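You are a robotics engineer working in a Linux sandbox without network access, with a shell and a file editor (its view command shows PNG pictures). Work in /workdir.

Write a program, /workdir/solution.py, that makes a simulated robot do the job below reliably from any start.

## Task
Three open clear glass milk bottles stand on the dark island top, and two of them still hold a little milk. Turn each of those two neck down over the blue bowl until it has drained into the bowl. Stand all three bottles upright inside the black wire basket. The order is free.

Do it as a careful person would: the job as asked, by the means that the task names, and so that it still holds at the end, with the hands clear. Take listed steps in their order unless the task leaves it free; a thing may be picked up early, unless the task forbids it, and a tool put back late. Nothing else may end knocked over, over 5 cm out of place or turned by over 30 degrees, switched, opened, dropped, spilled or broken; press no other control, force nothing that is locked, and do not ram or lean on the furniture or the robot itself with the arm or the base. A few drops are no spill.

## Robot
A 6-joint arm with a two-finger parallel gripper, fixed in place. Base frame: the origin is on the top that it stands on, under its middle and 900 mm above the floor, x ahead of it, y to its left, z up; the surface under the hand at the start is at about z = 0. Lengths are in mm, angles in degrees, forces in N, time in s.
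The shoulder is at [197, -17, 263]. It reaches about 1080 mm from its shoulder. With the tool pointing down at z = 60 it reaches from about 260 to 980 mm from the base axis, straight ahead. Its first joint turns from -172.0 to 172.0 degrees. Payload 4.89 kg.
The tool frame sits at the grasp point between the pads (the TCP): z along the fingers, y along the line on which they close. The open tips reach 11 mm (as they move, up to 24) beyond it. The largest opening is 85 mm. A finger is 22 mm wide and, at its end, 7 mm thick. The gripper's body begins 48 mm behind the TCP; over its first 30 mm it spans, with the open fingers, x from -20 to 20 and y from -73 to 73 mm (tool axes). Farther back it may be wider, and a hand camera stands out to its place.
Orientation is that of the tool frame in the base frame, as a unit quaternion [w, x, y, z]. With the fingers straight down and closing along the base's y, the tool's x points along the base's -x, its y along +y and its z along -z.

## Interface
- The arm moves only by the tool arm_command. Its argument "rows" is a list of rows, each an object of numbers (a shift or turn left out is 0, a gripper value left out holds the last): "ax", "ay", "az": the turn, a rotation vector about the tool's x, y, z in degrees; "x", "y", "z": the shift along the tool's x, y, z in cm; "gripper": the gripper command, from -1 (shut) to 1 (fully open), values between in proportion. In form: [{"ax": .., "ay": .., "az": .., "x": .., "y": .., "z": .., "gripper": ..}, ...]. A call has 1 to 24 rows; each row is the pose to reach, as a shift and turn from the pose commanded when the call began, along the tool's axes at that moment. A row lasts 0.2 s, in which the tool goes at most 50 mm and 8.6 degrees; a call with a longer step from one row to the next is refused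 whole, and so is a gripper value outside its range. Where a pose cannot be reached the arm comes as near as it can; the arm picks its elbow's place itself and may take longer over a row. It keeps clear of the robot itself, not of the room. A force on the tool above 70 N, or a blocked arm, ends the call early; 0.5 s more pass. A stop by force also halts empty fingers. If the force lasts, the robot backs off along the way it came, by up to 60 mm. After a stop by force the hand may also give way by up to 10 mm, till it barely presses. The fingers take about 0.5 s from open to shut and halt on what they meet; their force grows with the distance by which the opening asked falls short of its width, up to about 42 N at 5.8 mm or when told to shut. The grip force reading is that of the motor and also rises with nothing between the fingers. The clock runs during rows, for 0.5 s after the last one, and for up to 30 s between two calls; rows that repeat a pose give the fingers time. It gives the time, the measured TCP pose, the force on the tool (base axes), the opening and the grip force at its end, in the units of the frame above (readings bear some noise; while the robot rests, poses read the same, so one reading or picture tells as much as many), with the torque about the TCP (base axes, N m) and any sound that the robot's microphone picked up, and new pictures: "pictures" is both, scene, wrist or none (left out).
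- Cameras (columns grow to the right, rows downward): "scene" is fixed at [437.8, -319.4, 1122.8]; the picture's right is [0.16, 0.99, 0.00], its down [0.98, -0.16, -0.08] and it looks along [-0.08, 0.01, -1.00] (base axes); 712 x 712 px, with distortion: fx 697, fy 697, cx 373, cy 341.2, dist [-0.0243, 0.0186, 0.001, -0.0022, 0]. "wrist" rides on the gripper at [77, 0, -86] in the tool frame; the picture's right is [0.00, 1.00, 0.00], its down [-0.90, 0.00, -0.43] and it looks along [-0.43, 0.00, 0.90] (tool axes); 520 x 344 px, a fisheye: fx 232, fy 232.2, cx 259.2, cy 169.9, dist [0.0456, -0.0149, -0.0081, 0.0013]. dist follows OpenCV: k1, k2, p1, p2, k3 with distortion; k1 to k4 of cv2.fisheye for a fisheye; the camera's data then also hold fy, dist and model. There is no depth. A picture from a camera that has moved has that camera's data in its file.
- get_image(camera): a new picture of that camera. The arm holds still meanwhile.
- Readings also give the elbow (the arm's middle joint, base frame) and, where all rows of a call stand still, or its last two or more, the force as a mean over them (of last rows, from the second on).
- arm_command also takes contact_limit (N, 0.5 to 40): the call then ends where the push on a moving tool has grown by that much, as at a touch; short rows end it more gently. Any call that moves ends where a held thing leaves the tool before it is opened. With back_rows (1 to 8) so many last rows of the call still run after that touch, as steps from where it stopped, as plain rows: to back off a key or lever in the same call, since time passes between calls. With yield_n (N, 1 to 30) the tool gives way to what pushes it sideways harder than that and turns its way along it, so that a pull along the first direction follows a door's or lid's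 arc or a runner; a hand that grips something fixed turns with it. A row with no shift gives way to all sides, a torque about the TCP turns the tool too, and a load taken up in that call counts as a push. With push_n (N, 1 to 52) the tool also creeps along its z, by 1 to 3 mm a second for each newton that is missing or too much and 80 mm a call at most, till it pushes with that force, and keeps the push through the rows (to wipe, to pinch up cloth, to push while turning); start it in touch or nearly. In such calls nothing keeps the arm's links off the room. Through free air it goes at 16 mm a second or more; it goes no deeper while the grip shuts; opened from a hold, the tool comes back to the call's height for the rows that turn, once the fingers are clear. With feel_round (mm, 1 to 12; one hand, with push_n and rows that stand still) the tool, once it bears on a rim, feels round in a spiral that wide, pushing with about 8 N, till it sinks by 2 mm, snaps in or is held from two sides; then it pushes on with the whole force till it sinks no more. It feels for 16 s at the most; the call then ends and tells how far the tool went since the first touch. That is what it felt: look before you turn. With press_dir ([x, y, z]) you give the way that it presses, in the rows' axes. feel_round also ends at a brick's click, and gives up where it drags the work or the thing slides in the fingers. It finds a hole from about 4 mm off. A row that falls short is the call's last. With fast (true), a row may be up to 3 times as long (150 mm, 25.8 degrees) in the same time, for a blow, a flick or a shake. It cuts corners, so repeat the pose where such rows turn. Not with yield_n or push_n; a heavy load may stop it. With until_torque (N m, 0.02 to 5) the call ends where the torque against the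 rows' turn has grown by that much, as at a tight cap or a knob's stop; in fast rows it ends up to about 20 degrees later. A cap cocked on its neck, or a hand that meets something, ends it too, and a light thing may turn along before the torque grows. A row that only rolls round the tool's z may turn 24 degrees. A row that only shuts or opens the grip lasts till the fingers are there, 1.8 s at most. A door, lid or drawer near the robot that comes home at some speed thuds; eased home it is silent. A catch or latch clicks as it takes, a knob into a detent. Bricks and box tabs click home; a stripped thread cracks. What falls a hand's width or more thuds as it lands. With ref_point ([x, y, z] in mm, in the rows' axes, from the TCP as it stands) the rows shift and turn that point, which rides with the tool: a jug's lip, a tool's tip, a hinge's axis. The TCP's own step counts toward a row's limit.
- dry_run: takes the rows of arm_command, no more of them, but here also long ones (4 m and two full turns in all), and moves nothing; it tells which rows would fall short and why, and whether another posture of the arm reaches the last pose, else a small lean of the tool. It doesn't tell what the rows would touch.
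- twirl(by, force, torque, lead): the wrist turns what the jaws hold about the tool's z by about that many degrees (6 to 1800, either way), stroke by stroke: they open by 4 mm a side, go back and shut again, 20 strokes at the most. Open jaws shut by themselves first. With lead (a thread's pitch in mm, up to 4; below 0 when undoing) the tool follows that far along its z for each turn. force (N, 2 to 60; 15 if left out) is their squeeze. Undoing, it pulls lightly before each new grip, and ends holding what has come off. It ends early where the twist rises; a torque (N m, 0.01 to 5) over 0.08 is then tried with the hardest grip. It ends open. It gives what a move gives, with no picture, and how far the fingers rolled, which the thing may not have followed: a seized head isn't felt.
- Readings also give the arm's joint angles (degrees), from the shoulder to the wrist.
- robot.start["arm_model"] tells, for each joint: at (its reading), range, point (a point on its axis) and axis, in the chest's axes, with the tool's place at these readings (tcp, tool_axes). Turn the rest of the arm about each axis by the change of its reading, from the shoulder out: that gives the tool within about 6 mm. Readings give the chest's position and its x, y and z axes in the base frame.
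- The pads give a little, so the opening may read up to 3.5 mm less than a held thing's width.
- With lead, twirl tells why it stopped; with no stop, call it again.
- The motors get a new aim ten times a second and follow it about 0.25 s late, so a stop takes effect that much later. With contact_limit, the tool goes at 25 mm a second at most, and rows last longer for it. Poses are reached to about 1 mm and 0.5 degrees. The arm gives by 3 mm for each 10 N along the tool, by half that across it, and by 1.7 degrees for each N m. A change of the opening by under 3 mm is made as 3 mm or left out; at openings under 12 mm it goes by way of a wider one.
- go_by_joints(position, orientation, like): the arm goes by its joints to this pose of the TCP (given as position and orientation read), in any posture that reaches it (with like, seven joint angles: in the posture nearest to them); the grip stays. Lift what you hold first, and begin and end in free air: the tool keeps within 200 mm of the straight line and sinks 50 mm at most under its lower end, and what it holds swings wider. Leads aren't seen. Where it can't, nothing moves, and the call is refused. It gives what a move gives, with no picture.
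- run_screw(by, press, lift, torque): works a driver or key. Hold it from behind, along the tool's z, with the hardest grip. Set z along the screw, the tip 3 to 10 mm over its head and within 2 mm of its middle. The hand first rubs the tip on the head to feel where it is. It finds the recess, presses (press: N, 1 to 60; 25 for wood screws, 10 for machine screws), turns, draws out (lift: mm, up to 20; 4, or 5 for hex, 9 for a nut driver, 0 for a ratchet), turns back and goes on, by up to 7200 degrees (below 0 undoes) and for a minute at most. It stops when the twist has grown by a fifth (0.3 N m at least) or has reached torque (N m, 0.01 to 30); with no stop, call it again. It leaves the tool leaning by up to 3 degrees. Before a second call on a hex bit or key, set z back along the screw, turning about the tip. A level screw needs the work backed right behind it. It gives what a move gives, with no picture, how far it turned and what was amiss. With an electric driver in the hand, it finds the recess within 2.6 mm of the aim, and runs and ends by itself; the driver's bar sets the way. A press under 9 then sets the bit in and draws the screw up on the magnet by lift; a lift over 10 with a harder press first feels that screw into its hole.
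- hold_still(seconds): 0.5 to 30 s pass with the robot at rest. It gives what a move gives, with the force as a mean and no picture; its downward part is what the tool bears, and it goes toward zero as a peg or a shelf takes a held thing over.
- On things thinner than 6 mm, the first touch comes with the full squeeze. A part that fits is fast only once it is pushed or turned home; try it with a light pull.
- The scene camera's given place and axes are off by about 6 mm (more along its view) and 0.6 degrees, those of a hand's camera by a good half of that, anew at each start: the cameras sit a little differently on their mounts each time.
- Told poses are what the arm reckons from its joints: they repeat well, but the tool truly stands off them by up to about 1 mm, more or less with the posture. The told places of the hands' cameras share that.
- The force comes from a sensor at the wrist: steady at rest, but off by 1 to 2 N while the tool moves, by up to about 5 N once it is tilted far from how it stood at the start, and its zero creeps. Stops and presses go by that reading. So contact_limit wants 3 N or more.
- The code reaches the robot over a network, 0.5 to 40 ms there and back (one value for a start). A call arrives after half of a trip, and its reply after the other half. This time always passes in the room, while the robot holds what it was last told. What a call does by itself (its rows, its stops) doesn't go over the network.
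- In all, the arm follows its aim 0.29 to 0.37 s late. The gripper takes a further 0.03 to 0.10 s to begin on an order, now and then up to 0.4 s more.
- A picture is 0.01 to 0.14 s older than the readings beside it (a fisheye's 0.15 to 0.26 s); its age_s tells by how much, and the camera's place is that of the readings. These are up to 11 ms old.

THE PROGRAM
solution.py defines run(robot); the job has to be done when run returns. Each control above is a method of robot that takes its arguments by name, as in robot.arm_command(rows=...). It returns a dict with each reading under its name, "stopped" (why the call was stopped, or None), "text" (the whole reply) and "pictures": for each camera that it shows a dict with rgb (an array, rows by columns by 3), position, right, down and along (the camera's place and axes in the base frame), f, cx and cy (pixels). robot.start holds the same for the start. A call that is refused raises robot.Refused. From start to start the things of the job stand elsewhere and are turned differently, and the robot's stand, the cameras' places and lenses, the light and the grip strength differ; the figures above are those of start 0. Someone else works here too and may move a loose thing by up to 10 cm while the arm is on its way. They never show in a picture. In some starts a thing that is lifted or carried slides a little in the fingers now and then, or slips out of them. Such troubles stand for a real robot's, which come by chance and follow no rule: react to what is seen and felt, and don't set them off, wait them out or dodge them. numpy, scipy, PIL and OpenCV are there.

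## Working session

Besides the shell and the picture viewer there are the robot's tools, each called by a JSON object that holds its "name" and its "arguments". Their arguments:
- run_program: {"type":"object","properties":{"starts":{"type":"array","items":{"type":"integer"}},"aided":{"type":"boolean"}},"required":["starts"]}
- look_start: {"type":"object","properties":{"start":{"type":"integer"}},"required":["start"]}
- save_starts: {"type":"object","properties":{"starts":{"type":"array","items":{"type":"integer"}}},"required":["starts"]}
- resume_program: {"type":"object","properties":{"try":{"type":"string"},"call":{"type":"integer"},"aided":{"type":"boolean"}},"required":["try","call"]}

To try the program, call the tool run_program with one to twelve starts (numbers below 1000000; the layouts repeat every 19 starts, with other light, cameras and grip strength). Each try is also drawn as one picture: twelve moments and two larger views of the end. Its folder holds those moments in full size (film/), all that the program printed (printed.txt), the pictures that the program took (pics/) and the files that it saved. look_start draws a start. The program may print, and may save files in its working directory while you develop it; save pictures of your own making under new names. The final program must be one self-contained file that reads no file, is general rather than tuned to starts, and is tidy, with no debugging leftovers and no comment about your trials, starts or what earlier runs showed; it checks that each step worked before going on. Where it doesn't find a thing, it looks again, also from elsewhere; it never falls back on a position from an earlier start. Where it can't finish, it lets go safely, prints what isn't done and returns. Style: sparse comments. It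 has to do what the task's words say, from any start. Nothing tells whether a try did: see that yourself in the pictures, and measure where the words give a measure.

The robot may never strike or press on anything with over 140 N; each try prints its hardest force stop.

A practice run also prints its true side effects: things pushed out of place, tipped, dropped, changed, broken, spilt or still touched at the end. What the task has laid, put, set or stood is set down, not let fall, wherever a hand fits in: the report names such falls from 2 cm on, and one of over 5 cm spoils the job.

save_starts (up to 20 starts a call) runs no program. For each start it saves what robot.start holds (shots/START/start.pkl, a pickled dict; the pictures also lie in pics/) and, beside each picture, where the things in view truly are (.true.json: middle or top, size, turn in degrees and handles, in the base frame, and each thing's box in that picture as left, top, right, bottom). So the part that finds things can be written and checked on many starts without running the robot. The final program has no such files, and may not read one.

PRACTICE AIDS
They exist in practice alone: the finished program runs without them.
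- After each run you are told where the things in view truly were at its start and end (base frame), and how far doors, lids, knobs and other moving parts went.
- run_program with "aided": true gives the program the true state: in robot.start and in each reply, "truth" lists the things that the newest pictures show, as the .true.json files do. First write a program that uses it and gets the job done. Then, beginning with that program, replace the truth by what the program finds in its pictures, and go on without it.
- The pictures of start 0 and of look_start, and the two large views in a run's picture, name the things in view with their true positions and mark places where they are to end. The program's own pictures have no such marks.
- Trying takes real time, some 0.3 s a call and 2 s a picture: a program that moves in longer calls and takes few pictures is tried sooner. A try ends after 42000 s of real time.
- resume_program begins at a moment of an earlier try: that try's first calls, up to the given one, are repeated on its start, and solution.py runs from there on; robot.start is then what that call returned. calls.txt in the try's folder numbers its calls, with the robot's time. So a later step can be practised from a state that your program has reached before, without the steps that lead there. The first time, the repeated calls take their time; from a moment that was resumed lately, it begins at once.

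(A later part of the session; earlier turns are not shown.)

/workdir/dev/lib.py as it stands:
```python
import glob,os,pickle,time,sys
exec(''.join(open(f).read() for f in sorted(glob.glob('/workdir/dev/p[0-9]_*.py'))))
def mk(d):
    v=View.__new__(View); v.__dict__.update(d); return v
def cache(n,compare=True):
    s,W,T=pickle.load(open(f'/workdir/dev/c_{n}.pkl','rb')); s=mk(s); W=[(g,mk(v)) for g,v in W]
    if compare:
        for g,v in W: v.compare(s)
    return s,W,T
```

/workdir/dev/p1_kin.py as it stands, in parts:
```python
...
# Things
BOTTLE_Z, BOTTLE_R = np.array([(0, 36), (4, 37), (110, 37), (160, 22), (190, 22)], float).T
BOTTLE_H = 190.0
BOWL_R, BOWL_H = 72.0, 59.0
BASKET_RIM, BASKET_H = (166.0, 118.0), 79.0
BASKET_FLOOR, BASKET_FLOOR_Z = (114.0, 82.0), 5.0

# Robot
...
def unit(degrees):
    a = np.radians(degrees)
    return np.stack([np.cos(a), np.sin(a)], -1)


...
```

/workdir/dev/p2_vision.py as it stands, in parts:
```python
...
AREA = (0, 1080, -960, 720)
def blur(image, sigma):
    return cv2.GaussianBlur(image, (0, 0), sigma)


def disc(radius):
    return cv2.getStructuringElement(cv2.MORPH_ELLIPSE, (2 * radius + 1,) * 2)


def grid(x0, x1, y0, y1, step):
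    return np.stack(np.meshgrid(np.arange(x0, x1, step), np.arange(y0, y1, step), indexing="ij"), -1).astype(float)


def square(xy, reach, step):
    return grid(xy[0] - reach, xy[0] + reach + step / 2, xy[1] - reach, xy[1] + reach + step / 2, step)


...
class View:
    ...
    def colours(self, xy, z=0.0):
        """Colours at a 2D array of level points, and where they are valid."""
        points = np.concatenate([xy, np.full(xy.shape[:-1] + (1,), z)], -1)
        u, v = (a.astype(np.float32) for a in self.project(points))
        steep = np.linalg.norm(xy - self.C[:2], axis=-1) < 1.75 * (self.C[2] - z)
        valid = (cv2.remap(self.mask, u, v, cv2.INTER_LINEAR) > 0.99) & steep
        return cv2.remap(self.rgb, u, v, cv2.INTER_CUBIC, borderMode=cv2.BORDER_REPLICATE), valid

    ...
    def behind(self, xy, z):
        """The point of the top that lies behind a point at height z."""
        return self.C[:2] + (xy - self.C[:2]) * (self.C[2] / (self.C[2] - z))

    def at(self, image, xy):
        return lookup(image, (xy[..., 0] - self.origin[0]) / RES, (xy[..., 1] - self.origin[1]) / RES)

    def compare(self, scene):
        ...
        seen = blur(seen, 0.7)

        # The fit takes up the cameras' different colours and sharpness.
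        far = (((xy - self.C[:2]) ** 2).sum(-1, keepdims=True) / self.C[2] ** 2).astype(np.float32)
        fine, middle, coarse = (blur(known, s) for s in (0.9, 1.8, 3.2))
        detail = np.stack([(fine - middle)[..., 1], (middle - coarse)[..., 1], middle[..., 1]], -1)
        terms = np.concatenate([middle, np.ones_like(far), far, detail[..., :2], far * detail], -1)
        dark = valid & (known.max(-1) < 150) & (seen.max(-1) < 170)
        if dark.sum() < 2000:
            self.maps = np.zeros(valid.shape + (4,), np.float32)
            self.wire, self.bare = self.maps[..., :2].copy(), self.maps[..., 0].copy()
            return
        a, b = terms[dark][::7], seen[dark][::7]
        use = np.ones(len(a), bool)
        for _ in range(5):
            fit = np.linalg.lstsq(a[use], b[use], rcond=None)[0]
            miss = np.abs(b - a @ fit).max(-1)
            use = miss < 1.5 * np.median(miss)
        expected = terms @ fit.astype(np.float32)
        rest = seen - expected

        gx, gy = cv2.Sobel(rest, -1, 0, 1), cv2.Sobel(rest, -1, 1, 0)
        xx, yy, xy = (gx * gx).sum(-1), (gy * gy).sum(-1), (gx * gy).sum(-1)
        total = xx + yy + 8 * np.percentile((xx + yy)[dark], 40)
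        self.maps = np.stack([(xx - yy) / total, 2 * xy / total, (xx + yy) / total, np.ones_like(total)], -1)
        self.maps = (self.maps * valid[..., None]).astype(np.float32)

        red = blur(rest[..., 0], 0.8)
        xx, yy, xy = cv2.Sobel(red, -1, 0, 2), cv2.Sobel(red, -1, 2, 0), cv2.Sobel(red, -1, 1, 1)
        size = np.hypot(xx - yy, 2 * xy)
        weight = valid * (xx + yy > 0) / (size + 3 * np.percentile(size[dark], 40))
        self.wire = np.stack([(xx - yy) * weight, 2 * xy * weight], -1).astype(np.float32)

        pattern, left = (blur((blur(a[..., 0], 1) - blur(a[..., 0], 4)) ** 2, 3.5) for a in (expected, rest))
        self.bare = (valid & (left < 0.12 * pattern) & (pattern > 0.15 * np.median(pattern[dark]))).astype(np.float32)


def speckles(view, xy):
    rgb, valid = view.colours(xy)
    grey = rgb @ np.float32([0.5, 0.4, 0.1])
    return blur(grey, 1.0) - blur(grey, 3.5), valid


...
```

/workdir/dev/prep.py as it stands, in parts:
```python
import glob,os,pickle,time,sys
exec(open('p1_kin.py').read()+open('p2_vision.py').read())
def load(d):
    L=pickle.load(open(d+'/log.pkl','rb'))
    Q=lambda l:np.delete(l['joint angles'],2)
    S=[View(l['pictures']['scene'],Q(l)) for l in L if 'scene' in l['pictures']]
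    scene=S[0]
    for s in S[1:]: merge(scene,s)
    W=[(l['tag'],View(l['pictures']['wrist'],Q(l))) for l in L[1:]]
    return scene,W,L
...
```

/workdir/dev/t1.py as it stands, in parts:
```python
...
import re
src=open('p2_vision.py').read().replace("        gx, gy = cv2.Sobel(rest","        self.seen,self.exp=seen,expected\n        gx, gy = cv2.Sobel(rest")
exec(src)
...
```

```bash
cd /workdir/dev
cat > p3_find.py <<'EOF'
# -------------------------------------------------------------------- finding

def points(c):
    return np.stack([c.real, c.imag], -1)


def across(field, normal):
    """How well a field of doubled directions agrees with the normals."""
    doubled = normal * normal
    return field[..., 0] * doubled.real + field[..., 1] * doubled.imag


def climb(score, start, steps):
    """Best point on ever finer grids; steps holds (reach, step) pairs."""
    for reach, step in steps:
        axes = [a + np.arange(-r, r + s / 2, s) for a, r, s in np.broadcast(start, reach, step)]
        tried = np.stack(np.meshgrid(*axes), -1).reshape(-1, len(axes))
        values = score(tried)
        start = tried[values.argmax()]
    return start, values.max()


def summits(values, xy, count, apart):
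    values = values.copy()
    for _ in range(count):
        top = xy[np.unravel_index(values.argmax(), values.shape)]
        values[np.linalg.norm(xy - top, axis=-1) < apart] = -np.inf
        yield top


def bottle_outline(C, xy):
    """A bottle's outline as cast on the top from C: points, normals, scale and weights."""
    p = (xy[:, :1] - C[0] + 1j * (xy[:, 1:] - C[1])).astype(np.complex64)
    away = p / (np.abs(p) + 1e-3)
    z = np.repeat(np.arange(24, 186, 8), 2)
    r, above = (np.interp(z + dz, BOTTLE_Z, BOTTLE_R) for dz in (0, 1))
    cos = np.clip(-np.float32(r + (above - r) * (C[2] - z)) / (np.abs(p) + 1e-3), -1, 1)
    sin = np.sqrt(1 - cos * cos)
    weight = np.minimum(1, sin * np.abs(p) / np.float32(0.7 * (C[2] - z))) * (np.abs(cos) < 0.95)
    mouth = np.exp(1j * np.radians(np.arange(0, 360, 22.5))).astype(np.complex64)
    normal = away * np.hstack([cos + 1j * sin * np.resize(np.float32([1, -1]), len(z)), mouth + 0 * p])
    scale = np.float32(C[2] / (C[2] - np.r_[z, np.full(len(mouth), BOTTLE_H - 2)]))
    cast = (p + np.float32(np.r_[r, 20.7 - 0.9 * mouth.real]) * normal) * scale + complex(*C[:2])
    return cast, normal, scale, np.pad(weight, ((0, 0), (0, len(mouth))), constant_values=1)


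def bottle_score(views, xy, doubt=60):
    """Edges on a bottle's outline, less the edges just outside it."""
    total, count = np.zeros((2,) + xy.shape[:-1])
    for view in views:
        near = np.linalg.norm(xy - view.C[:2], axis=-1) < 560
        if near.any():
            cast, normal, scale, weight = bottle_outline(view.C, xy[near])
            on, off = (view.at(view.edges, points(cast + gap * scale * normal)) for gap in (0, 4.5))
            weight *= on[..., 2] * off[..., 2]
            off[:, -16:] = 0
            total[near] += (across(on - off, normal) * weight).sum(-1)
            count[near] += weight.sum(-1)
    return total / (count + doubt)


def patch(views, xy, z, reach):
    """The colours that the views show around a point, as a multiple of the granite's brightness."""
    seen = [(view.colours(square(xy, reach, reach / 3), z), view.level) for view in views]
    return np.concatenate([rgb[valid] / level for (rgb, valid), level in seen] + [np.zeros((1, 3))])


def holds_milk(views, xy):
    return np.percentile(patch(views, xy, 9, 16).min(-1), 40) > 2.2


def opaque(views, xy):
    return np.percentile(patch(views, xy, 90, 14).max(-1), 25) > 1.9


def blueness(view, xy):
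    rgb, valid = view.colours(xy, BOWL_H - 1)
    return np.clip(((rgb[..., 2] - rgb[..., 0]) / (rgb[..., 2] + rgb[..., 0] + 20) - 0.04) / 0.14, 0, 1), valid


def bowl_score(views, xy, width):
    """Blue just inside the bowl's rim and none just outside."""
    ring = unit(np.arange(0, 360, 7.5))
    total, count = 0, 12
    for view in views:
        (a, a_valid), (b, b_valid) = (blueness(view, xy[:, None] + (BOWL_R - 2 + d) * ring) for d in (-width, width))
        total, count = total + ((a - b) * (a_valid & b_valid)).sum(-1), count + (a_valid & b_valid).sum(-1)
    return total / count


def find_bowl(views, around=None):
    xy = (grid(*AREA, 10) if around is None else square(around, 130, 10)).reshape(-1, 2)
    start = xy[bowl_score(views, xy, 10).argmax()]
    xy, _ = climb(lambda c: bowl_score(views, c, 3), start, [(12, 2), (2, 0.5)])
    return xy, bowl_score(views, xy[None], 7)[0]


def rim_points(pose, count=90):
    """Points and normals of the basket's rim for poses (x, y, yaw)."""
    t = np.linspace(0, 2 * np.pi, count, endpoint=False)
    a, b = BASKET_RIM
    turn = np.exp(1j * np.radians(pose[..., 2:]))
    normal = b * np.cos(t) + 1j * a * np.sin(t)
    return (pose[..., :2] @ [[1], [1j]] + turn * (a * np.cos(t) + 1j * b * np.sin(t)), turn * normal / np.abs(normal))


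def basket_score(views, pose):
    """Dark lines along the basket's rim."""
    rim, normal = rim_points(pose)
    total, count = 0, 20
    for view in views:
        found = view.at(view.wires, view.behind(points(rim), BASKET_H))
        total, count = total + across(found, normal).sum(-1), count + found[..., 2].sum(-1)
    return total / count


def find_basket(views, around=None):
    step = 3
    xy = grid(*AREA, step) if around is None else square(around, 310, step)
    field = sum(blur(view.at(view.wires, view.behind(square(xy[0, 0], 0, 1) * 0 + xy, BASKET_H)), 0.6) for view in views)
    field = field[..., :2] / (field[..., 2:] + 1)
    best = []
    for yaw in range(0, 180, 6):
        rim, normal = rim_points(np.array([0, 0, yaw]), 720)
        kernel = np.zeros((121, 121, 2), np.float32)
        np.add.at(kernel, tuple(np.round(points(rim) / step).astype(int).T + 60), points(normal * normal))
        match = sum(cv2.filter2D(field[..., k], -1, kernel[..., k], borderType=cv2.BORDER_CONSTANT) for k in (0, 1))
        best.append((match.max(), *xy[np.unravel_index(match.argmax(), match.shape)], yaw))
    return climb(lambda c: basket_score(views, c), np.array(max(best)[1:]), [(4.5, 1.5), (1, 0.5)])
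EOF
python - <<'EOF'
import re
s=open('p2_vision.py').read()
a=s.index("        if dark.sum() < 2000:"); b=s.index("        a, b = terms[dark]")
s=s[:a]+'''        self.edges, self.wires = np.zeros((2,) + seen.shape, np.float32)
        self.bare, self.level = np.zeros(valid.shape, np.float32), 70.0
        if dark.sum() < 2000:
            return
        self.level = np.median(seen[dark].max(-1))
'''+s[b:]
s=s.replace('''        self.maps = np.stack([(xx - yy) / total, 2 * xy / total, (xx + yy) / total, np.ones_like(total)], -1)
        self.maps = (self.maps * valid[..., None]).astype(np.float32)
''','''        self.edges[valid] = (np.stack([xx - yy, 2 * xy, total], -1) / total[..., None])[valid]
''')
s=s.replace('''        weight = valid * (xx + yy > 0) / (size + 3 * np.percentile(size[dark], 40))
        self.wire = np.stack([(xx - yy) * weight, 2 * xy * weight], -1).astype(np.float32)
''','''        weight = (xx + yy > 0) / (size + 3 * np.percentile(size[dark], 40))
        self.wires[valid] = np.stack([(xx - yy) * weight, 2 * xy * weight, np.ones_like(weight)], -1)[valid]
''')
open('p2_vision.py','w').write(s+'' if s.endswith('\n\n\n') else s.rstrip('\n')+'\n\n\n')
s=open('p1_kin.py').read()
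s=s.replace("[(0, 36), (4, 37), (110, 37), (160, 22), (190, 22)]","[(0, 34), (25, 34.5), (60, 36.2), (110, 37), (160, 21.8), (190, 21.8)]")
open('p1_kin.py','w').write(s)
s=open('p3_find.py').read().replace("square(xy[0, 0], 0, 1) * 0 + xy","xy"); open('p3_find.py','w').write(s.rstrip('\n')+'\n\n\n')
EOF
cat > t5.py <<'EOF'
from lib import *
np.set_printoptions(precision=2,suppress=True,linewidth=200)
for n in range(19,38):
    s,W,T=cache(n); V=[v for g,v in W if g=='survey']; t=time.time()
    b,sb=find_bowl(V); k,sk=find_basket(V); t=time.time()-t
    dk=lambda k:np.r_[k[:2]-T['basket'][:2],(k[2]-T['basket'][2]+90)%180-90]
    B=[v for g,v in W if g=='basket']; o=''
    if B: k1,s1=find_basket(B,k[:2]); o=f'{dk(k1)} {s1:.2f}'
    print(n,round(t,1),'bowl',b-T['bowl'],round(sb,2),'basket',dk(k),round(sk,2),'1view',o,'lvl',round(V[3].level),'milk',np.array([np.percentile(patch(V,xy,9,16).min(-1),40) for xy in T['bottles']]),'opq',np.array([np.percentile(patch(V,xy,90,14).max(-1),25) for xy in T['bottles']]),flush=True)
EOF
python t5.py
```

```text
19 2.4 bowl [ 0.  -1.5] 0.71 basket [292.5 806.   71.5] 0.17 1view [-22.5 500.   -8.5] 0.04 lvl 80 milk [2.54 2.83 0.64] opq [0.82 0.92 0.76]
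20 2.4 bowl [ 0.5 -1.5] 0.75 basket [-1.  -0.5  1. ] 0.17 1view [-0.5  0.  -1. ] 0.23 lvl 66 milk [2.76 3.09 0.78] opq [0.83 1.   0.79]
21 2.3 bowl [ 0. -2.] 0.76 basket [-2.   1.   0.5] 0.19 1view [-0.5  0.  -1. ] 0.23 lvl 63 milk [2.76 3.04 0.7 ] opq [0.81 0.93 0.8 ]
22 2.4 bowl [-1.  -1.5] 0.74 basket [ 0.   1.  -1.5] 0.18 1view [-0.5  2.  -2. ] 0.28 lvl 65 milk [3.   3.31 0.76] opq [0.94 1.02 0.93]
23 2.3 bowl [2. 0.] 0.75 basket [249.5 794.5 -60.5] 0.16 1view [-58. 481.  -8.] 0.02 lvl 55 milk [2.58 3.17 0.7 ] opq [0.83 1.11 0.78]
24 2.3 bowl [ 3.  -1.5] 0.72 basket [ 1.5  0.  -1. ] 0.2 1view [ 1.   0.5 -1.5] 0.29 lvl 57 milk [3.54 3.57 0.8 ] opq [0.9  0.96 0.84]
25 2.3 bowl [ 1.  -1.5] 0.82 basket [259. 800. -72.] 0.17 1view [-46. 493.  -9.] 0.04 lvl 75 milk [2.56 2.68 0.6 ] opq [0.67 0.87 0.65]
26 2.5 bowl [-0.5 -2. ] 0.86 basket [279.5 754.5 -78. ] 0.14 1view [-26.  449.5  -4.5] 0.15 lvl 74 milk [2.66 2.95 0.7 ] opq [0.78 0.89 0.78]
27 2.5 bowl [ 0.5 -1.5] 0.78 basket [-0.5  1.  -0.5] 0.2 1view [-0.5  0.5 -0.5] 0.28 lvl 65 milk [3.02 3.27 0.74] opq [0.78 1.1  0.64]
28 2.5 bowl [ 0. -2.] 0.84 basket [314. 826. -49.] 0.15 1view [  9.5 520.   -7.5] 0.02 lvl 76 milk [2.44 2.88 0.71] opq [0.68 0.92 0.72]
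29 2.5 bowl [-1.  -1.5] 0.82 basket [ 4.  0. -4.] 0.18 1view [299.   97.5  -0.5] 0.15 lvl 73 milk [2.62 2.74 0.68] opq [0.82 0.94 0.79]
30 2.4 bowl [ 0.  -0.5] 0.83 basket [284.  803.5  84. ] 0.16 1view [-29.5 494.   -9. ] 0.04 lvl 76 milk [2.71 3.08 0.68] opq [0.52 0.67 0.54]
31 2.5 bowl [-0.5 -1. ] 0.73 basket [283.5 805.   82. ] 0.19 1view [-30.  490.5  -2.5] 0.05 lvl 81 milk [2.73 2.83 0.66] opq [0.89 0.92 0.65]
32 2.5 bowl [ 0.5 -1. ] 0.81 basket [257.  800.  -69.5] 0.15 1view [-53.5 490.5 -11. ] 0.07 lvl 64 milk [2.8  2.91 0.69] opq [0.94 0.94 0.81]
33 2.3 bowl [-1.  0.] 0.76 basket [ 4.   1.5 -3.5] 0.18 1view [299.5  91.5  -5.5] 0.12 lvl 91 milk [2.5  2.65 1.02] opq [0.74 0.77 1.84]
34 2.2 bowl [-0.5  0. ] 0.8 basket [282. 803.  86.] 0.17 1view [-31.  494.5  -7.5] 0.03 lvl 80 milk [2.42 2.88 0.58] opq [0.66 0.96 0.61]
35 2.3 bowl [ 1.  -1.5] 0.67 basket [-293.5  707.5  -75. ] 0.16 1view [-171.   511.5  -82. ] 0.06 lvl 73 milk [3.08 2.92 0.74] opq [0.87 0.9  1.76]
36 2.3 bowl [ 0.5 -2.5] 0.73 basket [324.5 727.  -25. ] 0.14 1view [196.  488.   57.5] 0.11 lvl 91 milk [2.55 2.59 0.61] opq [0.75 0.82 0.62]
37 2.3 bowl [ 0. -1.] 0.77 basket [-296.  866.  -71.] 0.18 1view [-611.5  550.5  -51.5] 0.00 lvl 69 milk [2.98 2.97 0.72] opq [0.83 0.94 0.74]<string>:427: RuntimeWarning: divide by zero encountered in divide
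```

```bash
cd /workdir/dev; python - <<'EOF'
s=open('p2_vision.py').read()
s=s.replace("weight = (xx + yy > 0) / (size","black = blur(seen.max(-1), 1.5) < 1.3 * self.level\n        weight = (xx + yy > 0) * black / (size")
open('p2_vision.py','w').write(s)
EOF
cat > t1.py <<'EOF'
from lib import *
g=grid(-200,200,-140,140,.7); Z=(79,60,42,5); acc=np.zeros((len(Z),)+g.shape[:2]+(2,))
for n in range(19,38):
    s,W,T=cache(n); k=T['basket']; xy=g@rot(2,k[2])[:2,:2].T+k[:2]
    for tg,v in W:
        if tg[:3]=='pre': continue
        for i,z in enumerate(Z):
            f=v.at(v.wires,v.behind(xy,z)); c=(f[...,0]+1j*f[...,1])*np.exp(-2j*np.radians(k[2])); acc[i]+=np.stack([c.real,c.imag],-1)
m=np.hypot(acc[...,0],acc[...,1]); np.save('basket_mean.npy',acc); m=m/m.max()*400
im=np.repeat(np.clip(m,0,255)[...,None],3,-1).astype(np.uint8)
r,_=rim_points(np.array([0,0,0.]),60)
for p in points(r): cv2.circle(im[0],(int((p[1]+140)/.7),int((p[0]+200)/.7)),1,(0,0,255),-1)
cv2.imwrite('a.png',np.hstack(list(im)))
EOF
python t1.py
```

```text
(no output)
```

View /workdir/dev/a.png

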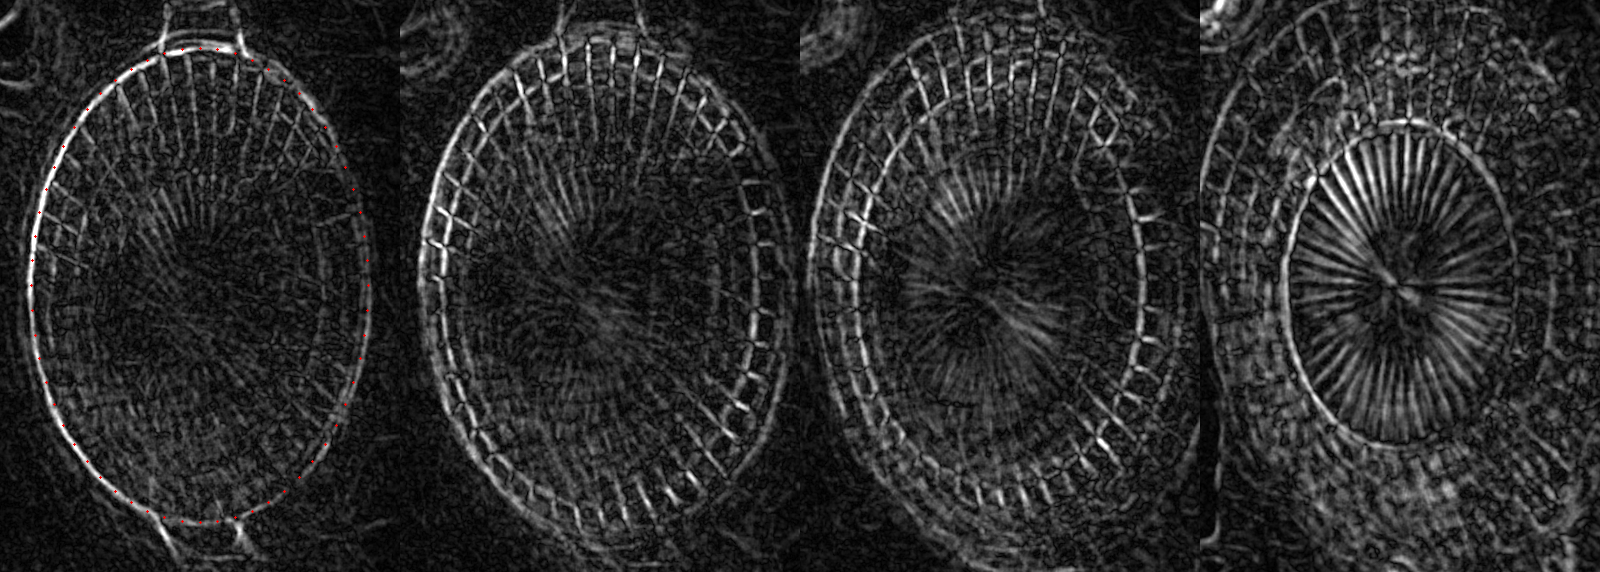

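```bash
cd /workdir/dev; cat > t1.py <<'EOF'
from lib import *
np.set_printoptions(precision=2,suppress=True,linewidth=200)
init=[(166,118,79),(154,110,60),(141,100,42),(128,91,22),(114,82,5)]
ax=[np.arange(-8,8.1,1),np.arange(-6,6.1,1),np.arange(-10,10.1,2)]
D=np.stack(np.meshgrid(*ax,indexing='ij'),-1).reshape(-1,3); S=np.zeros((len(init),len(D))); N=S.copy()
t=np.linspace(0,2*np.pi,90,endpoint=False)
for n in range(19,38):
    s,W,T=cache(n); k=T['basket']; turn=np.exp(1j*np.radians(k[2]))
    for tg,v in W:
        if tg[:3]=='pre' or np.linalg.norm(v.C[:2]-k[:2])>600: continue
        for i,p in enumerate(init):
            a,b,z=(D+p).T[:,:,None]; P=k[0]+1j*k[1]+turn*(a*np.cos(t)+1j*b*np.sin(t)); nn=turn*(b*np.cos(t)+1j*a*np.sin(t)); nn/=abs(nn)
            f=v.at(v.wires,v.behind(points(P),z[...,None])); S[i]+=across(f,nn).sum(-1); N[i]+=f[...,2].sum(-1)
for i,p in enumerate(init):
    s=S[i]/N[i]; j=np.argsort(-s)[:3]; print(p,D[j]+p,s[j])
EOF
python t1.py
```

```text
(166, 118, 79) [[169. 122.  71.]
 [170. 122.  71.]
 [170. 121.  71.]] [0.21 0.21 0.2 ]
(154, 110, 60) [[155. 112.  56.]
 [155. 111.  56.]
 [156. 111.  56.]] [0.14 0.13 0.13]
(141, 100, 42) [[142. 102.  38.]
 [141. 102.  38.]
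 [141. 101.  40.]] [0.13 0.13 0.12]
(128, 91, 22) [[128.  92.  20.]
 [129.  92.  20.]
 [127.  91.  22.]] [0.08 0.08 0.08]
(114, 82, 5) [[114.  81.   1.]
 [115.  81.   1.]
 [114.  82.   1.]] [0.12 0.12 0.12]
```

```bash
cd /workdir/dev; python - <<'EOF'
s=open('p1_kin.py').read()
s=s.replace('''BASKET_RIM, BASKET_H = (166.0, 118.0), 79.0
BASKET_FLOOR, BASKET_FLOOR_Z = (114.0, 82.0), 5.0
''','''BASKET_RINGS = np.linspace((114, 81.3, 2), (170, 122, 73), 5)  # half axes and height, from floor to rim
BASKET_FLOOR = 5.0
''')
open('p1_kin.py','w').write(s)
s=open('p3_find.py').read()
s=s[:s.index('def rim_points')]+'''def ring_points(pose, ring, count=90):
    """Points and normals of one of the basket's rings, for poses (x, y, yaw)."""
    t = np.linspace(0, 2 * np.pi, count, endpoint=False)
    a, b, _ = ring
    turn = np.exp(1j * np.radians(pose[..., 2:]))
    normal = b * np.cos(t) + 1j * a * np.sin(t)
    return pose[..., None, :2] + points(turn * (a * np.cos(t) + 1j * b * np.sin(t))), turn * normal / np.abs(normal)


def basket_score(views, pose):
    """Dark lines along the basket's rings."""
    total, count = 0, 100
    for ring in BASKET_RINGS:
        xy, normal = ring_points(pose, ring)
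        for view in views:
            found = view.at(view.wires, view.behind(xy, ring[2]))
            total, count = total + across(found, normal).sum(-1), count + found[..., 2].sum(-1)
    return total / count


def find_basket(views, around=None):
    step = 3
    xy = grid(*AREA, step) if around is None else square(around, 310, step)
    yaws = np.arange(0, 180, 4)
    match = np.zeros(xy.shape[:2] + yaws.shape, np.float32)
    for ring in BASKET_RINGS:
        field = sum(view.at(blur(view.wires, 1), view.behind(xy, ring[2])) for view in views)
        field = field[..., :2] / (field[..., 2:] + 1)
        for i, yaw in enumerate(yaws):
            on, normal = ring_points(np.array([0, 0, yaw]), ring, 720)
            kernel = np.zeros((121, 121, 2), np.float32)
            np.add.at(kernel, tuple(np.round(on / step).astype(int).T + 60), points(normal * normal))
            for k in (0, 1):
                match[..., i] += cv2.filter2D(field[..., k], -1, kernel[..., k], borderType=cv2.BORDER_CONSTANT)
    i, j, k = np.unravel_index(match.argmax(), match.shape)
    return climb(lambda c: basket_score(views, c), np.r_[xy[i, j], yaws[k]], [(4.5, 1.5), (1, 0.5)])


'''
open('p3_find.py','w').write(s)
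EOF
cat > t5.py <<'EOF'
from lib import *
np.set_printoptions(precision=2,suppress=True,linewidth=200)
for n in range(19,38):
    s,W,T=cache(n); V=[v for g,v in W if g=='survey']; t=time.time()
    k,sk=find_basket(V); t=time.time()-t
    dk=lambda k:np.r_[k[:2]-T['basket'][:2],(k[2]-T['basket'][2]+90)%180-90]
    B=[v for g,v in W if g=='basket']; o=''
    if B: k1,s1=find_basket(B,k[:2]); o=f'{dk(k1)} {s1:.3f} off {climb(lambda c: basket_score(B,c),k+[25,20,0],[(4.5,1.5)])[1]:.3f}'
    print(n,round(t,1),'basket',dk(k),round(sk,3),'1view',o,'else',round(find_basket(V,np.array([450,100]))[1],3),flush=True)
EOF
python t5.py
```

```text
19 5.3 basket [ 1.5  0.  -0.5] 0.109 1view [ 0.5  1.  -1.5] 0.111 off 0.047 else 0.044
20 5.5 basket [-0.5 -1.   0. ] 0.134 1view [-1.  -2.   0.5] 0.122 off 0.052 else 0.062
21 5.5 basket [ 0.  -0.5  0. ] 0.145 1view [285.  186.5 -11.5] 0.061 off 0.059 else 0.073
22 6.1 basket [0. 0. 1.] 0.154 1view [295.  141.5 -25.5] 0.047 off 0.038 else 0.061
23 5.8 basket [ 0.5  0.  -1. ] 0.112 1view [268.  100.  -51.5] 0.045 off 0.051 else 0.053
24 5.9 basket [ 0.5 -1.5  0. ] 0.147 1view [ 0.  -2.   1.5] 0.126 off 0.065 else 0.062
25 5.6 basket [  86.  1008.5    4. ] 0.121 1view [-229.5  693.    -5.5] 0.000 off 0.000 else 0.073
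26 5.9 basket [-0.5 -1.  -0.5] 0.128 1view [299.5 170.5   3. ] 0.051 off 0.064 else 0.079
27 5.9 basket [ 0.5  0.  -0.5] 0.134 1view [0. 0. 0.] 0.157 off 0.073 else 0.098
28 5.4 basket [ 0.  -0.5 -0.5] 0.117 1view [-0.5 -0.5  0. ] 0.109 off 0.025 else 0.076
29 5.5 basket [-0.5 -1.5 -0.5] 0.129 1view [-1.5 -2.5  1. ] 0.122 off 0.066 else 0.058
30 5.7 basket [ 0.   0.  -0.5] 0.128 1view [298.  148.5 -14.5] 0.052 off 0.068 else 0.085
31 5.7 basket [ 0.5 -1.   0. ] 0.125 1view [-1.  -2.   1.5] 0.142 off 0.054 else 0.085
32 5.6 basket [ 1.  -0.5 -1. ] 0.095 1view [297.  146.  -17.5] 0.053 off 0.060 else 0.067
33 5.6 basket [-0.5  0.  -0.5] 0.136 1view [265.5 100.5 -79.5] 0.054 off 0.075 else 0.061
34 5.5 basket [-0.5  0.  -0.5] 0.143 1view [-1.  -1.   1.5] 0.127 off 0.072 else 0.088
35 5.5 basket [-0.5  0.   0. ] 0.101 1view [-0.5 -1.5  0.5] 0.127 off 0.039 else 0.052
36 5.5 basket [256.  773.5 -57.5] 0.072 1view [119.  531.5  28.5] 0.062 off 0.000 else 0.074
37 5.9 basket [-1.5 -0.5 -1. ] 0.131 1view [-1.5 -1.   0.5] 0.107 off 0.038 else 0.057
```

```bash
cd /workdir/dev; cat > t5.py <<'EOF'
from lib import *
np.set_printoptions(precision=2,suppress=True,linewidth=200)
def spoke(views,pose,sc,z):
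    xy,_=ring_points(pose,(114*sc,81*sc,z),180); d=(xy-pose[:2])@[1,1j]; n=1j*d/abs(d); t=c=0
    for v in views:
        f=v.at(v.wires,v.behind(xy,z)); t+=across(f,n).sum(); c+=f[...,2].sum()
    return t/(c+30)
def ring(views,pose,k):
    r=BASKET_RINGS[0]+k*(BASKET_RINGS[1]-BASKET_RINGS[0]); xy,n=ring_points(pose,r,180); t=c=0
    for v in views:
        f=v.at(v.wires,v.behind(xy,r[2])); t+=across(f,n).sum(); c+=f[...,2].sum()
    return t/(c+30)
for n in (19,21,25,26,32,36):
    s,W,T=cache(n); V=[v for g,v in W if g=='survey']; B=[v for g,v in W if g=='basket']
    F=find_basket(V,np.array([450,250]))[0]
    for nm,vs,k in (('T',V,T['basket']),('T1',B,T['basket']),('F',V,F)):
        print(n,nm,np.array([spoke(vs,k,sc,z) for sc,z in ((.4,3),(.6,3),(.8,3),(1.06,11),(1.18,29),(1.3,47),(1.43,64))]),np.array([ring(vs,k,x) for x in np.arange(0,5.1,.5)]))
EOF
python t5.py
```

```text
19 T [ 0.04  0.05  0.06 -0.02  0.03  0.03  0.05] [ 0.05  0.03  0.06 -0.02  0.1  -0.03  0.08 -0.05  0.14  0.01  0.02]
19 T1 [ 0.   -0.07  0.01 -0.01  0.06  0.06  0.06] [ 0.09  0.02  0.05 -0.06  0.14 -0.03  0.09 -0.05  0.18 -0.02 -0.02]
19 F [-0.01 -0.01 -0.   -0.1  -0.06 -0.07 -0.04] [0.23 0.1  0.08 0.05 0.06 0.06 0.04 0.03 0.02 0.02 0.02]
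21 T [ 0.04  0.06  0.06 -0.02  0.    0.    0.01] [0.15 0.02 0.09 0.01 0.13 0.01 0.15 0.   0.17 0.01 0.02]
21 T1 [0.   0.03 0.06 0.02 0.04 0.02 0.06] [ 0.05 -0.    0.13 -0.03  0.11 -0.01  0.11 -0.07  0.12 -0.   -0.01]
21 F [-0.   -0.01 -0.   -0.07 -0.06 -0.04 -0.04] [0.1  0.07 0.08 0.06 0.07 0.05 0.04 0.04 0.05 0.03 0.03]
25 T [0.01 0.04 0.04 0.   0.02 0.03 0.03] [ 0.08 -0.    0.05 -0.01  0.12 -0.04  0.11 -0.03  0.13 -0.    0.  ]
25 T1 [0.   0.02 0.07 0.03 0.02 0.05 0.03] [ 0.09 -0.02  0.04 -0.01  0.12 -0.04  0.18 -0.03  0.17 -0.    0.01]
25 F [ 0.   -0.01 -0.01 -0.1  -0.09 -0.07 -0.05] [0.23 0.12 0.07 0.09 0.13 0.07 0.08 0.03 0.03 0.02 0.01]
26 T [ 0.02  0.06  0.04 -0.01  0.03  0.03  0.04] [ 0.13  0.01  0.06 -0.02  0.11 -0.02  0.12 -0.03  0.13 -0.    0.01]
26 T1 [0.   0.06 0.05 0.05 0.05 0.05 0.03] [ 0.06 -0.05  0.06 -0.05  0.14 -0.03  0.11 -0.04  0.12 -0.    0.01]
26 F [-0.    0.   -0.02 -0.09 -0.08 -0.06 -0.06] [0.11 0.1  0.08 0.08 0.07 0.07 0.06 0.06 0.05 0.03 0.03]
32 T [ 0.01  0.03  0.04 -0.    0.01  0.02  0.03] [ 0.1  -0.    0.05 -0.02  0.06 -0.02  0.12 -0.03  0.12  0.    0.01]
32 T1 [ 0.   -0.07  0.05  0.03  0.03  0.03  0.04] [ 0.07 -0.03  0.03 -0.03  0.1  -0.02  0.11 -0.04  0.18 -0.02 -0.01]
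32 F [-0.   -0.   -0.01 -0.07 -0.05 -0.06 -0.03] [0.08 0.07 0.08 0.06 0.07 0.06 0.06 0.03 0.03 0.02 0.02]
36 T [ 0.01  0.02  0.03 -0.02 -0.01  0.02  0.02] [ 0.07  0.02  0.06  0.01  0.08 -0.01  0.07 -0.01  0.12  0.01  0.01]
36 T1 [0.   0.01 0.05 0.02 0.03 0.04 0.03] [-0.   -0.03  0.04 -0.04  0.13 -0.05  0.09 -0.03  0.11 -0.01 -0.02]
36 F [-0.    0.   -0.01 -0.06 -0.08 -0.05 -0.04] [0.09 0.06 0.08 0.08 0.06 0.05 0.07 0.04 0.04 0.02 0.02]
```

```bash
cd /workdir/dev; python - <<'EOF'
s=open('p3_find.py').read()
s=s[:s.index('def ring_points')]+'''def ring_points(pose, ring, count=90):
    """Points on and beside one of the basket's rings, for poses (x, y, yaw), and their signed normals."""
    t = np.linspace(0, 2 * np.pi, count, endpoint=False)
    a, b, _ = ring
    turn = np.exp(1j * np.radians(pose[..., 2:]))
    normal = b * np.cos(t) + 1j * a * np.sin(t)
    normal = turn * normal / np.abs(normal)
    on = turn * (a * np.cos(t) + 1j * b * np.sin(t))
    beside = on + 6 * np.resize([1, -1], count) * normal
    return pose[..., None, :2] + points(np.concatenate([on, beside], -1)), np.concatenate([normal, 1j * normal], -1)


def basket_score(views, pose):
    """Dark lines along the basket's rings and none between them."""
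    total, count = 0, 200
    for ring in BASKET_RINGS:
        xy, normal = ring_points(pose, ring)
        for view in views:
            found = view.at(view.wires, view.behind(xy, ring[2]))
            total, count = total + across(found, normal).sum(-1), count + found[..., 2].sum(-1)
    return 2 * total / count


def find_basket(views, around=None):
    step = 3
    xy = grid(*AREA, step) if around is None else square(around, 310, step)
    yaws = np.arange(0, 180, 4)
    match = np.zeros(xy.shape[:2] + yaws.shape, np.float32)
    for ring in BASKET_RINGS:
        field = sum(view.at(blur(view.wires, 0.8), view.behind(xy, ring[2])) for view in views)
        field = field[..., :2] / (field[..., 2:] + 1)
        for i, yaw in enumerate(yaws):
            on, normal = ring_points(np.array([0, 0, yaw]), ring, 720)
            kernel = np.zeros((123, 123, 2), np.float32)
            np.add.at(kernel, tuple(np.round(on / step).astype(int).T + 61), points(normal * normal))
            for k in (0, 1):
                match[..., i] += cv2.filter2D(field[..., k], -1, kernel[..., k], borderType=cv2.BORDER_CONSTANT)
    poses = np.dstack([xy, yaws[match.argmax(-1)]])
    fits = [climb(lambda c: basket_score(views, c), pose, [(3, 1.5), (1, 0.5)])
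            for pose in summits(match.max(-1), poses, 4, 12)]
    return max(fits, key=lambda fit: fit[1])


'''
s=s.replace("values[np.linalg.norm(xy - top, axis=-1) < apart]","values[np.linalg.norm((xy - top)[..., :2], axis=-1) < apart]")
open('p3_find.py','w').write(s)
EOF
cat > t5.py <<'EOF'
from lib import *
np.set_printoptions(precision=2,suppress=True,linewidth=200)
for n in range(19,38):
    s,W,T=cache(n); V=[v for g,v in W if g=='survey']; t=time.time()
    k,sk=find_basket(V); t=time.time()-t
    dk=lambda k:np.r_[k[:2]-T['basket'][:2],(k[2]-T['basket'][2]+90)%180-90]
    B=[v for g,v in W if g=='basket']; o=''
    if B: k1,s1=find_basket(B,k[:2]); o=f'{dk(k1)} {s1:.3f} off {climb(lambda c: basket_score(B,c),k+[25,20,0],[(4.5,1.5)])[1]:.3f}'
    print(n,round(t,1),'basket',dk(k),round(sk,3),'1view',o,'else',round(find_basket(V,np.array([450,100]))[1],3),flush=True)
EOF
python t5.py
```

```text
19 3.9 basket [ 1.5  0.  -1. ] 0.125 1view [ 1.5  1.  -3. ] 0.160 off 0.077 else 0.042
20 4.0 basket [-0.5 -1.   0. ] 0.115 1view [-1.5 -4.5  4.5] 0.151 off 0.060 else 0.052
21 4.2 basket [ 0.  -0.5  0. ] 0.147 1view [-0.5  1.  -3.5] 0.172 off 0.075 else 0.087
22 3.9 basket [0. 0. 0.] 0.17 1view [-0.5  1.5 -3.5] 0.142 off 0.076 else 0.037
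23 4.2 basket [ 0.5 -0.5 -1.5] 0.116 1view [ 0.5  1.  -3.5] 0.150 off 0.094 else 0.09
24 4.2 basket [ 0.5 -1.  -2. ] 0.141 1view [ 0.   1.  -3.5] 0.167 off 0.094 else 0.044
25 3.9 basket [ 1.  -0.5 -0.5] 0.119 1view [ 1.   0.5 -3. ] 0.158 off 0.084 else 0.044
26 3.9 basket [-0.5 -1.  -0.5] 0.141 1view [-1.   0.5 -3.5] 0.200 off 0.090 else 0.045
27 4.0 basket [ 0.5  0.  -1. ] 0.13 1view [ 0.5 -3.   4.5] 0.180 off 0.103 else 0.061
28 3.9 basket [ 3.  -1.  -0.5] 0.104 1view [-1.5 -4.   4.5] 0.165 off 0.025 else 0.045
29 3.9 basket [-1.  -1.5 -1.5] 0.139 1view [-1.  -0.5 -3. ] 0.172 off 0.093 else 0.047
30 3.9 basket [ 0.5  0.  -1.5] 0.141 1view [-1.   1.5 -3. ] 0.165 off 0.095 else 0.037
31 3.7 basket [ 0.5 -1.  -1.5] 0.132 1view [-0.5  0.5 -3.5] 0.189 off 0.080 else 0.049
32 3.7 basket [ 1.  -1.  -2.5] 0.105 1view [ 0.5  1.  -3. ] 0.143 off 0.085 else 0.039
33 3.5 basket [ 0.   0.  -0.5] 0.142 1view [-1.   2.  -3.5] 0.191 off 0.097 else 0.044
34 3.7 basket [-0.5  0.   0. ] 0.15 1view [-0.5  1.5 -3.5] 0.172 off 0.078 else 0.057
35 3.9 basket [0.5 0.5 0. ] 0.095 1view [-3.5  1.5 -4.5] 0.166 off 0.055 else 0.04
36 3.7 basket [ 0.5 -1.5  0.5] 0.098 1view [ 1.  -1.  -2.5] 0.142 off 0.078 else 0.045
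37 3.9 basket [-1.5 -0.5 -1. ] 0.121 1view [-3.5  1.  -4. ] 0.142 off 0.036 else 0.034
```

```bash
cd /workdir/dev
python - <<'EOF'
s=open('p2_vision.py').read()
a=s.index("        pattern, left = ("); b=s.index("def speckles")
s=s[:a]+'''        a, b = (blur(image[..., 1], 0.8) - blur(image[..., 1], 3) for image in (expected, seen))
        aa, bb, ab = (blur(product, 3.5) for product in (a * a, b * b, a * b))
        alike = ab > 0.72 * np.sqrt(aa * bb + 1e-6) + 0.02 * np.median(aa[dark])
        near = blur(np.abs(rest).max(-1) / (blur(expected.max(-1), 3) + self.level), 1.5) < 0.2
        self.bare[cv2.erode((valid & alike & near).astype(np.uint8), disc(2)) > 0] = 1


'''+s[b:]
open('p2_vision.py','w').write(s)
EOF
cat > t6.py <<'EOF'
from lib import *
CELL=8
def height_map(scene,views):
    xy=grid(*AREA,CELL); levels=np.arange(4,300,8)
    def bare(g): return sum(v.at(v.bare,g) for v in views)
    free=np.stack([sum(v.at(v.bare,v.behind(xy,z)) for v in views)+bare(scene.behind(xy,z))>.9 for z in levels],-1)
    low=levels<125
    top=np.where(free[...,low],0,levels[low]+4).max(-1)
    return top+np.where(top>120,8*np.cumprod(~free[...,~low],-1).sum(-1),0)
if __name__=='__main__':
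  ims=[]
  for n in (19,20,23,28,32,36):
    s,W,T=cache(n); V=[v for g,v in W if g=='survey']
    H=height_map(s,V); im=cv2.applyColorMap(np.clip(H*.85,0,255).astype(np.uint8),cv2.COLORMAP_JET); im[H==0]=0
    im=cv2.resize(im,None,fx=3,fy=3,interpolation=cv2.INTER_NEAREST)
    for t in T['all'].values():
        if t.get('size'): cv2.circle(im,(int((t['centre'][1]-AREA[2])*3/8),int(t['centre'][0]*3/8)),int(min(t['size'][:2])*3/16),(255,255,255),1)
    ims.append(im)
  cv2.imwrite('a.png',np.vstack([np.hstack(ims[:3]),np.hstack(ims[3:])]))
EOF
python t6.py
```

```text
(no output)
```

View /workdir/dev/a.png

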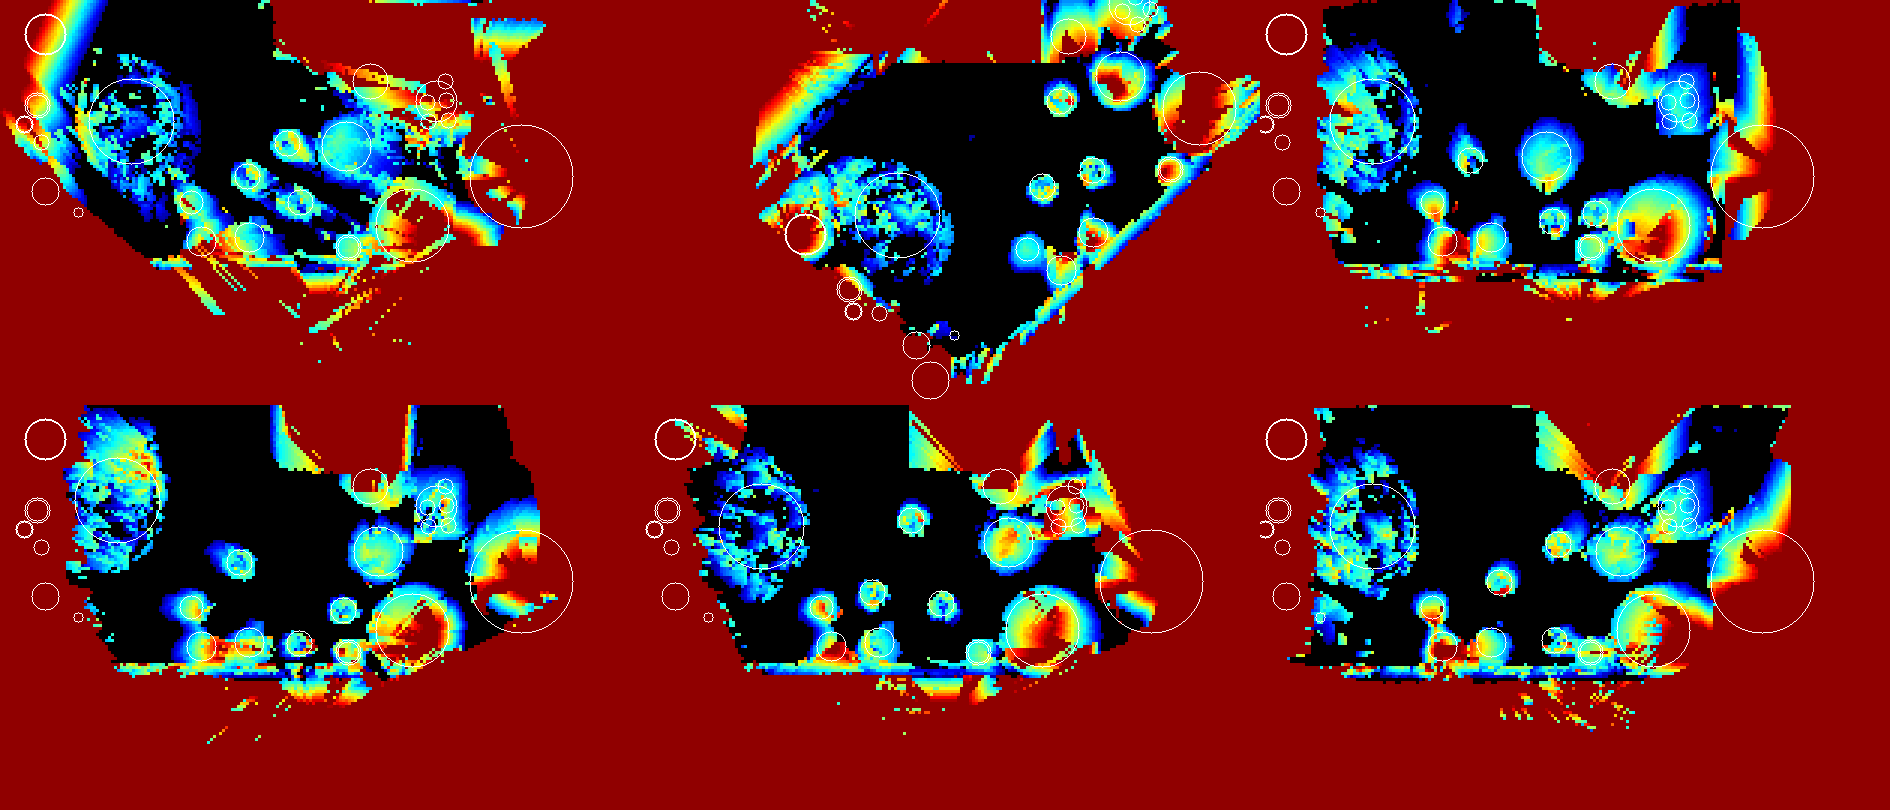

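```bash
cd /workdir/dev; cat > t1.py <<'EOF'
from lib import *
np.set_printoptions(precision=1,suppress=True,linewidth=200)
L=pickle.load(open('../runs/003_start0/log.pkl','rb')); ims=[]
for l in L:
    p=np.array(l['position']); w,x,y,z=l['orientation']; R=Rotation.from_quat([x,y,z,w]).as_matrix()
    B=[t for t in l.get('truth',[]) if 'bottle' in t['name'] and 'centre' in t]
    t=min(B,key=lambda t:np.linalg.norm(np.array(t['centre'])-p)) if B else None
    print(l['tag'],round(l['clock'],1),list(l['pictures']),l['gripper_width'],l['finger_force'],(R.T@(np.array(t['centre'])-p)) if t else '',{k:v for k,v in t.items() if k not in('name','centre','box','size','top')} if t else '')
    if l['tag'] in('shut','up','r90','r160','back','low') and 'wrist' in l['pictures']: ims.append(l['pictures']['wrist']['rgb'])
cv2.imwrite('a.png',np.vstack([np.hstack(ims[:3]),np.hstack(ims[3:6])])[...,::-1])
print(L[3]['text'])
EOF
python t1.py
```

```text
above 5.7 ['wrist'] 85.2 0.1 [-128.2   -0.5   45.7] {'yaw': -180.0, 'tilt': 0, 'foot_top_z': [0.0, 190.0]}
at 7.2 ['wrist'] 85.2 0.1 [-66.2  -0.4  23.7] {'yaw': -180.0, 'tilt': 0, 'foot_top_z': [0.0, 190.0]}
still 8.8 [] 85.2 0.0 [-66.2  -0.3  23.8] {'yaw': -180.0, 'tilt': 0, 'foot_top_z': [0.0, 190.0]}
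shut 10.8 ['wrist'] 46.4 41.5 [-66.5  -0.4  24.3] {'yaw': 180.0, 'tilt': 0, 'foot_top_z': [0.0, 190.0]}
lift 13.5 [] 46.4 41.6 [-66.1  -0.3  25.1] {'yaw': 180.0, 'tilt': 0, 'foot_top_z': [20.0, 210.0]}
up 15.5 ['scene', 'wrist'] 46.4 41.1 [-66.4   0.4  24.7] {'yaw': 180.0, 'tilt': 0, 'foot_top_z': [235.0, 425.0]}
over 19.4 ['scene', 'wrist'] 44.0 40.8 [-68.8   0.5  24.6] {'yaw': -74.0, 'tilt': 0, 'foot_top_z': [232.0, 422.0]}
over2 22.5 [] 44.0 40.4 [-69.2   0.6  24.5] {'yaw': -74.0, 'tilt': 0, 'foot_top_z': [92.0, 283.0]}
70 25.3 ['scene', 'wrist'] 44.0 41.4 [-68.7  -0.2  25. ] {'yaw': -47.0, 'tilt': 64, 'foot_top_z': [95.0, 244.0]}
r80 27.0 ['scene', 'wrist'] 44.0 39.8 [-69.7  -0.4  22.6] {'yaw': -41.0, 'tilt': 74, 'foot_top_z': [102.0, 229.0]}
r90 29.1 ['scene', 'wrist'] 43.5 39.0 [-70.5  -0.   21.5] {'yaw': -17.0, 'tilt': 83, 'foot_top_z': [113.0, 213.0]}
r100 30.9 ['scene', 'wrist'] 43.5 39.0 [-70.5  -0.5  21.6] {'yaw': 70.0, 'tilt': 92, 'foot_top_z': [120.0, 209.0]}
r110 32.6 ['scene', 'wrist'] 43.5 39.1 [-70.   -0.3  22.1] {'yaw': 102.0, 'tilt': 101, 'foot_top_z': [115.0, 235.0]}
r125 35.2 ['scene', 'wrist'] 43.5 38.6 [-70.3  -0.1  21.3] {'yaw': 118.0, 'tilt': 115, 'foot_top_z': [111.0, 272.0]}
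r140 38.0 ['scene', 'wrist'] 43.5 39.2 [-70.3   0.1  21.7] {'yaw': 127.0, 'tilt': 129, 'foot_top_z': [111.0, 303.0]}
r160 41.1 ['scene', 'wrist'] 43.5 38.7 [-70.4  -0.3  21.5] {'yaw': 132.0, 'tilt': 146, 'foot_top_z': [119.0, 334.0]}
held 44.7 [] 43.5 38.5 [-70.4  -0.3  21.4] {'yaw': 132.0, 'tilt': 146, 'foot_top_z': [119.0, 334.0]}
back 51.4 ['scene', 'wrist'] 40.5 37.2 [-75.8  -0.6  23.8] {'yaw': -82.0, 'tilt': 1, 'foot_top_z': [85.0, 277.0]}
back 53.0 [] 40.5 37.6 [-75.8   0.   23.3] {'yaw': -82.0, 'tilt': 1, 'foot_top_z': [85.0, 277.0]}
basket 61.2 ['scene', 'wrist'] 40.5 37.3 [-80.1   0.   26.2] {'yaw': 98.0, 'tilt': 0, 'foot_top_z': [221.0, 411.0]}
low 63.1 ['scene', 'wrist'] 40.5 36.8 [-80.1  -0.5  25.5] {'yaw': 98.0, 'tilt': 0, 'foot_top_z': [11.0, 201.0]}
touch 64.5 [] 40.5 37.3 [-80.3  -0.1  26.2] {'yaw': 98.0, 'tilt': 0, 'foot_top_z': [5.0, 195.0]}
open 65.8 ['scene', 'wrist'] 84.8 0.1 [-79.8   0.4  26.5] {'yaw': 98.0, 'tilt': 0, 'foot_top_z': [5.0, 195.0]}
clear 67.2 ['scene', 'wrist'] 84.8 0.2 [-174.4    1.1   60.8] {'yaw': 98.0, 'tilt': 0, 'foot_top_z': [5.0, 195.0]}
clock: 10.8
position: [470.0, -300.1, 165.8]
orientation: [-0.438, 0.525, 0.629, 0.37]
ft_force: [-1.3, 0.8, -1.1]
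mean force: [-1.21, 0.93, -0.71]
moment: [0.1, -0.05, -0.12]
gripper_width: 46.4
finger_force: 41.5
joint angles: [-60.6, 47.1, 0.0, 75.5, 53.6, 71.8, 6.6]
elbow: [219.1, -268.0, 553.0]
joints allow a turn about the tool's z of: [160.0, -180.0]
chest position: [-0.1, -0.2, 263.1]
chest axes: [[1.0, 0.0, 0.0], [0.0, 1.0, 0.0], [0.0, 0.0, 1.0]]
```

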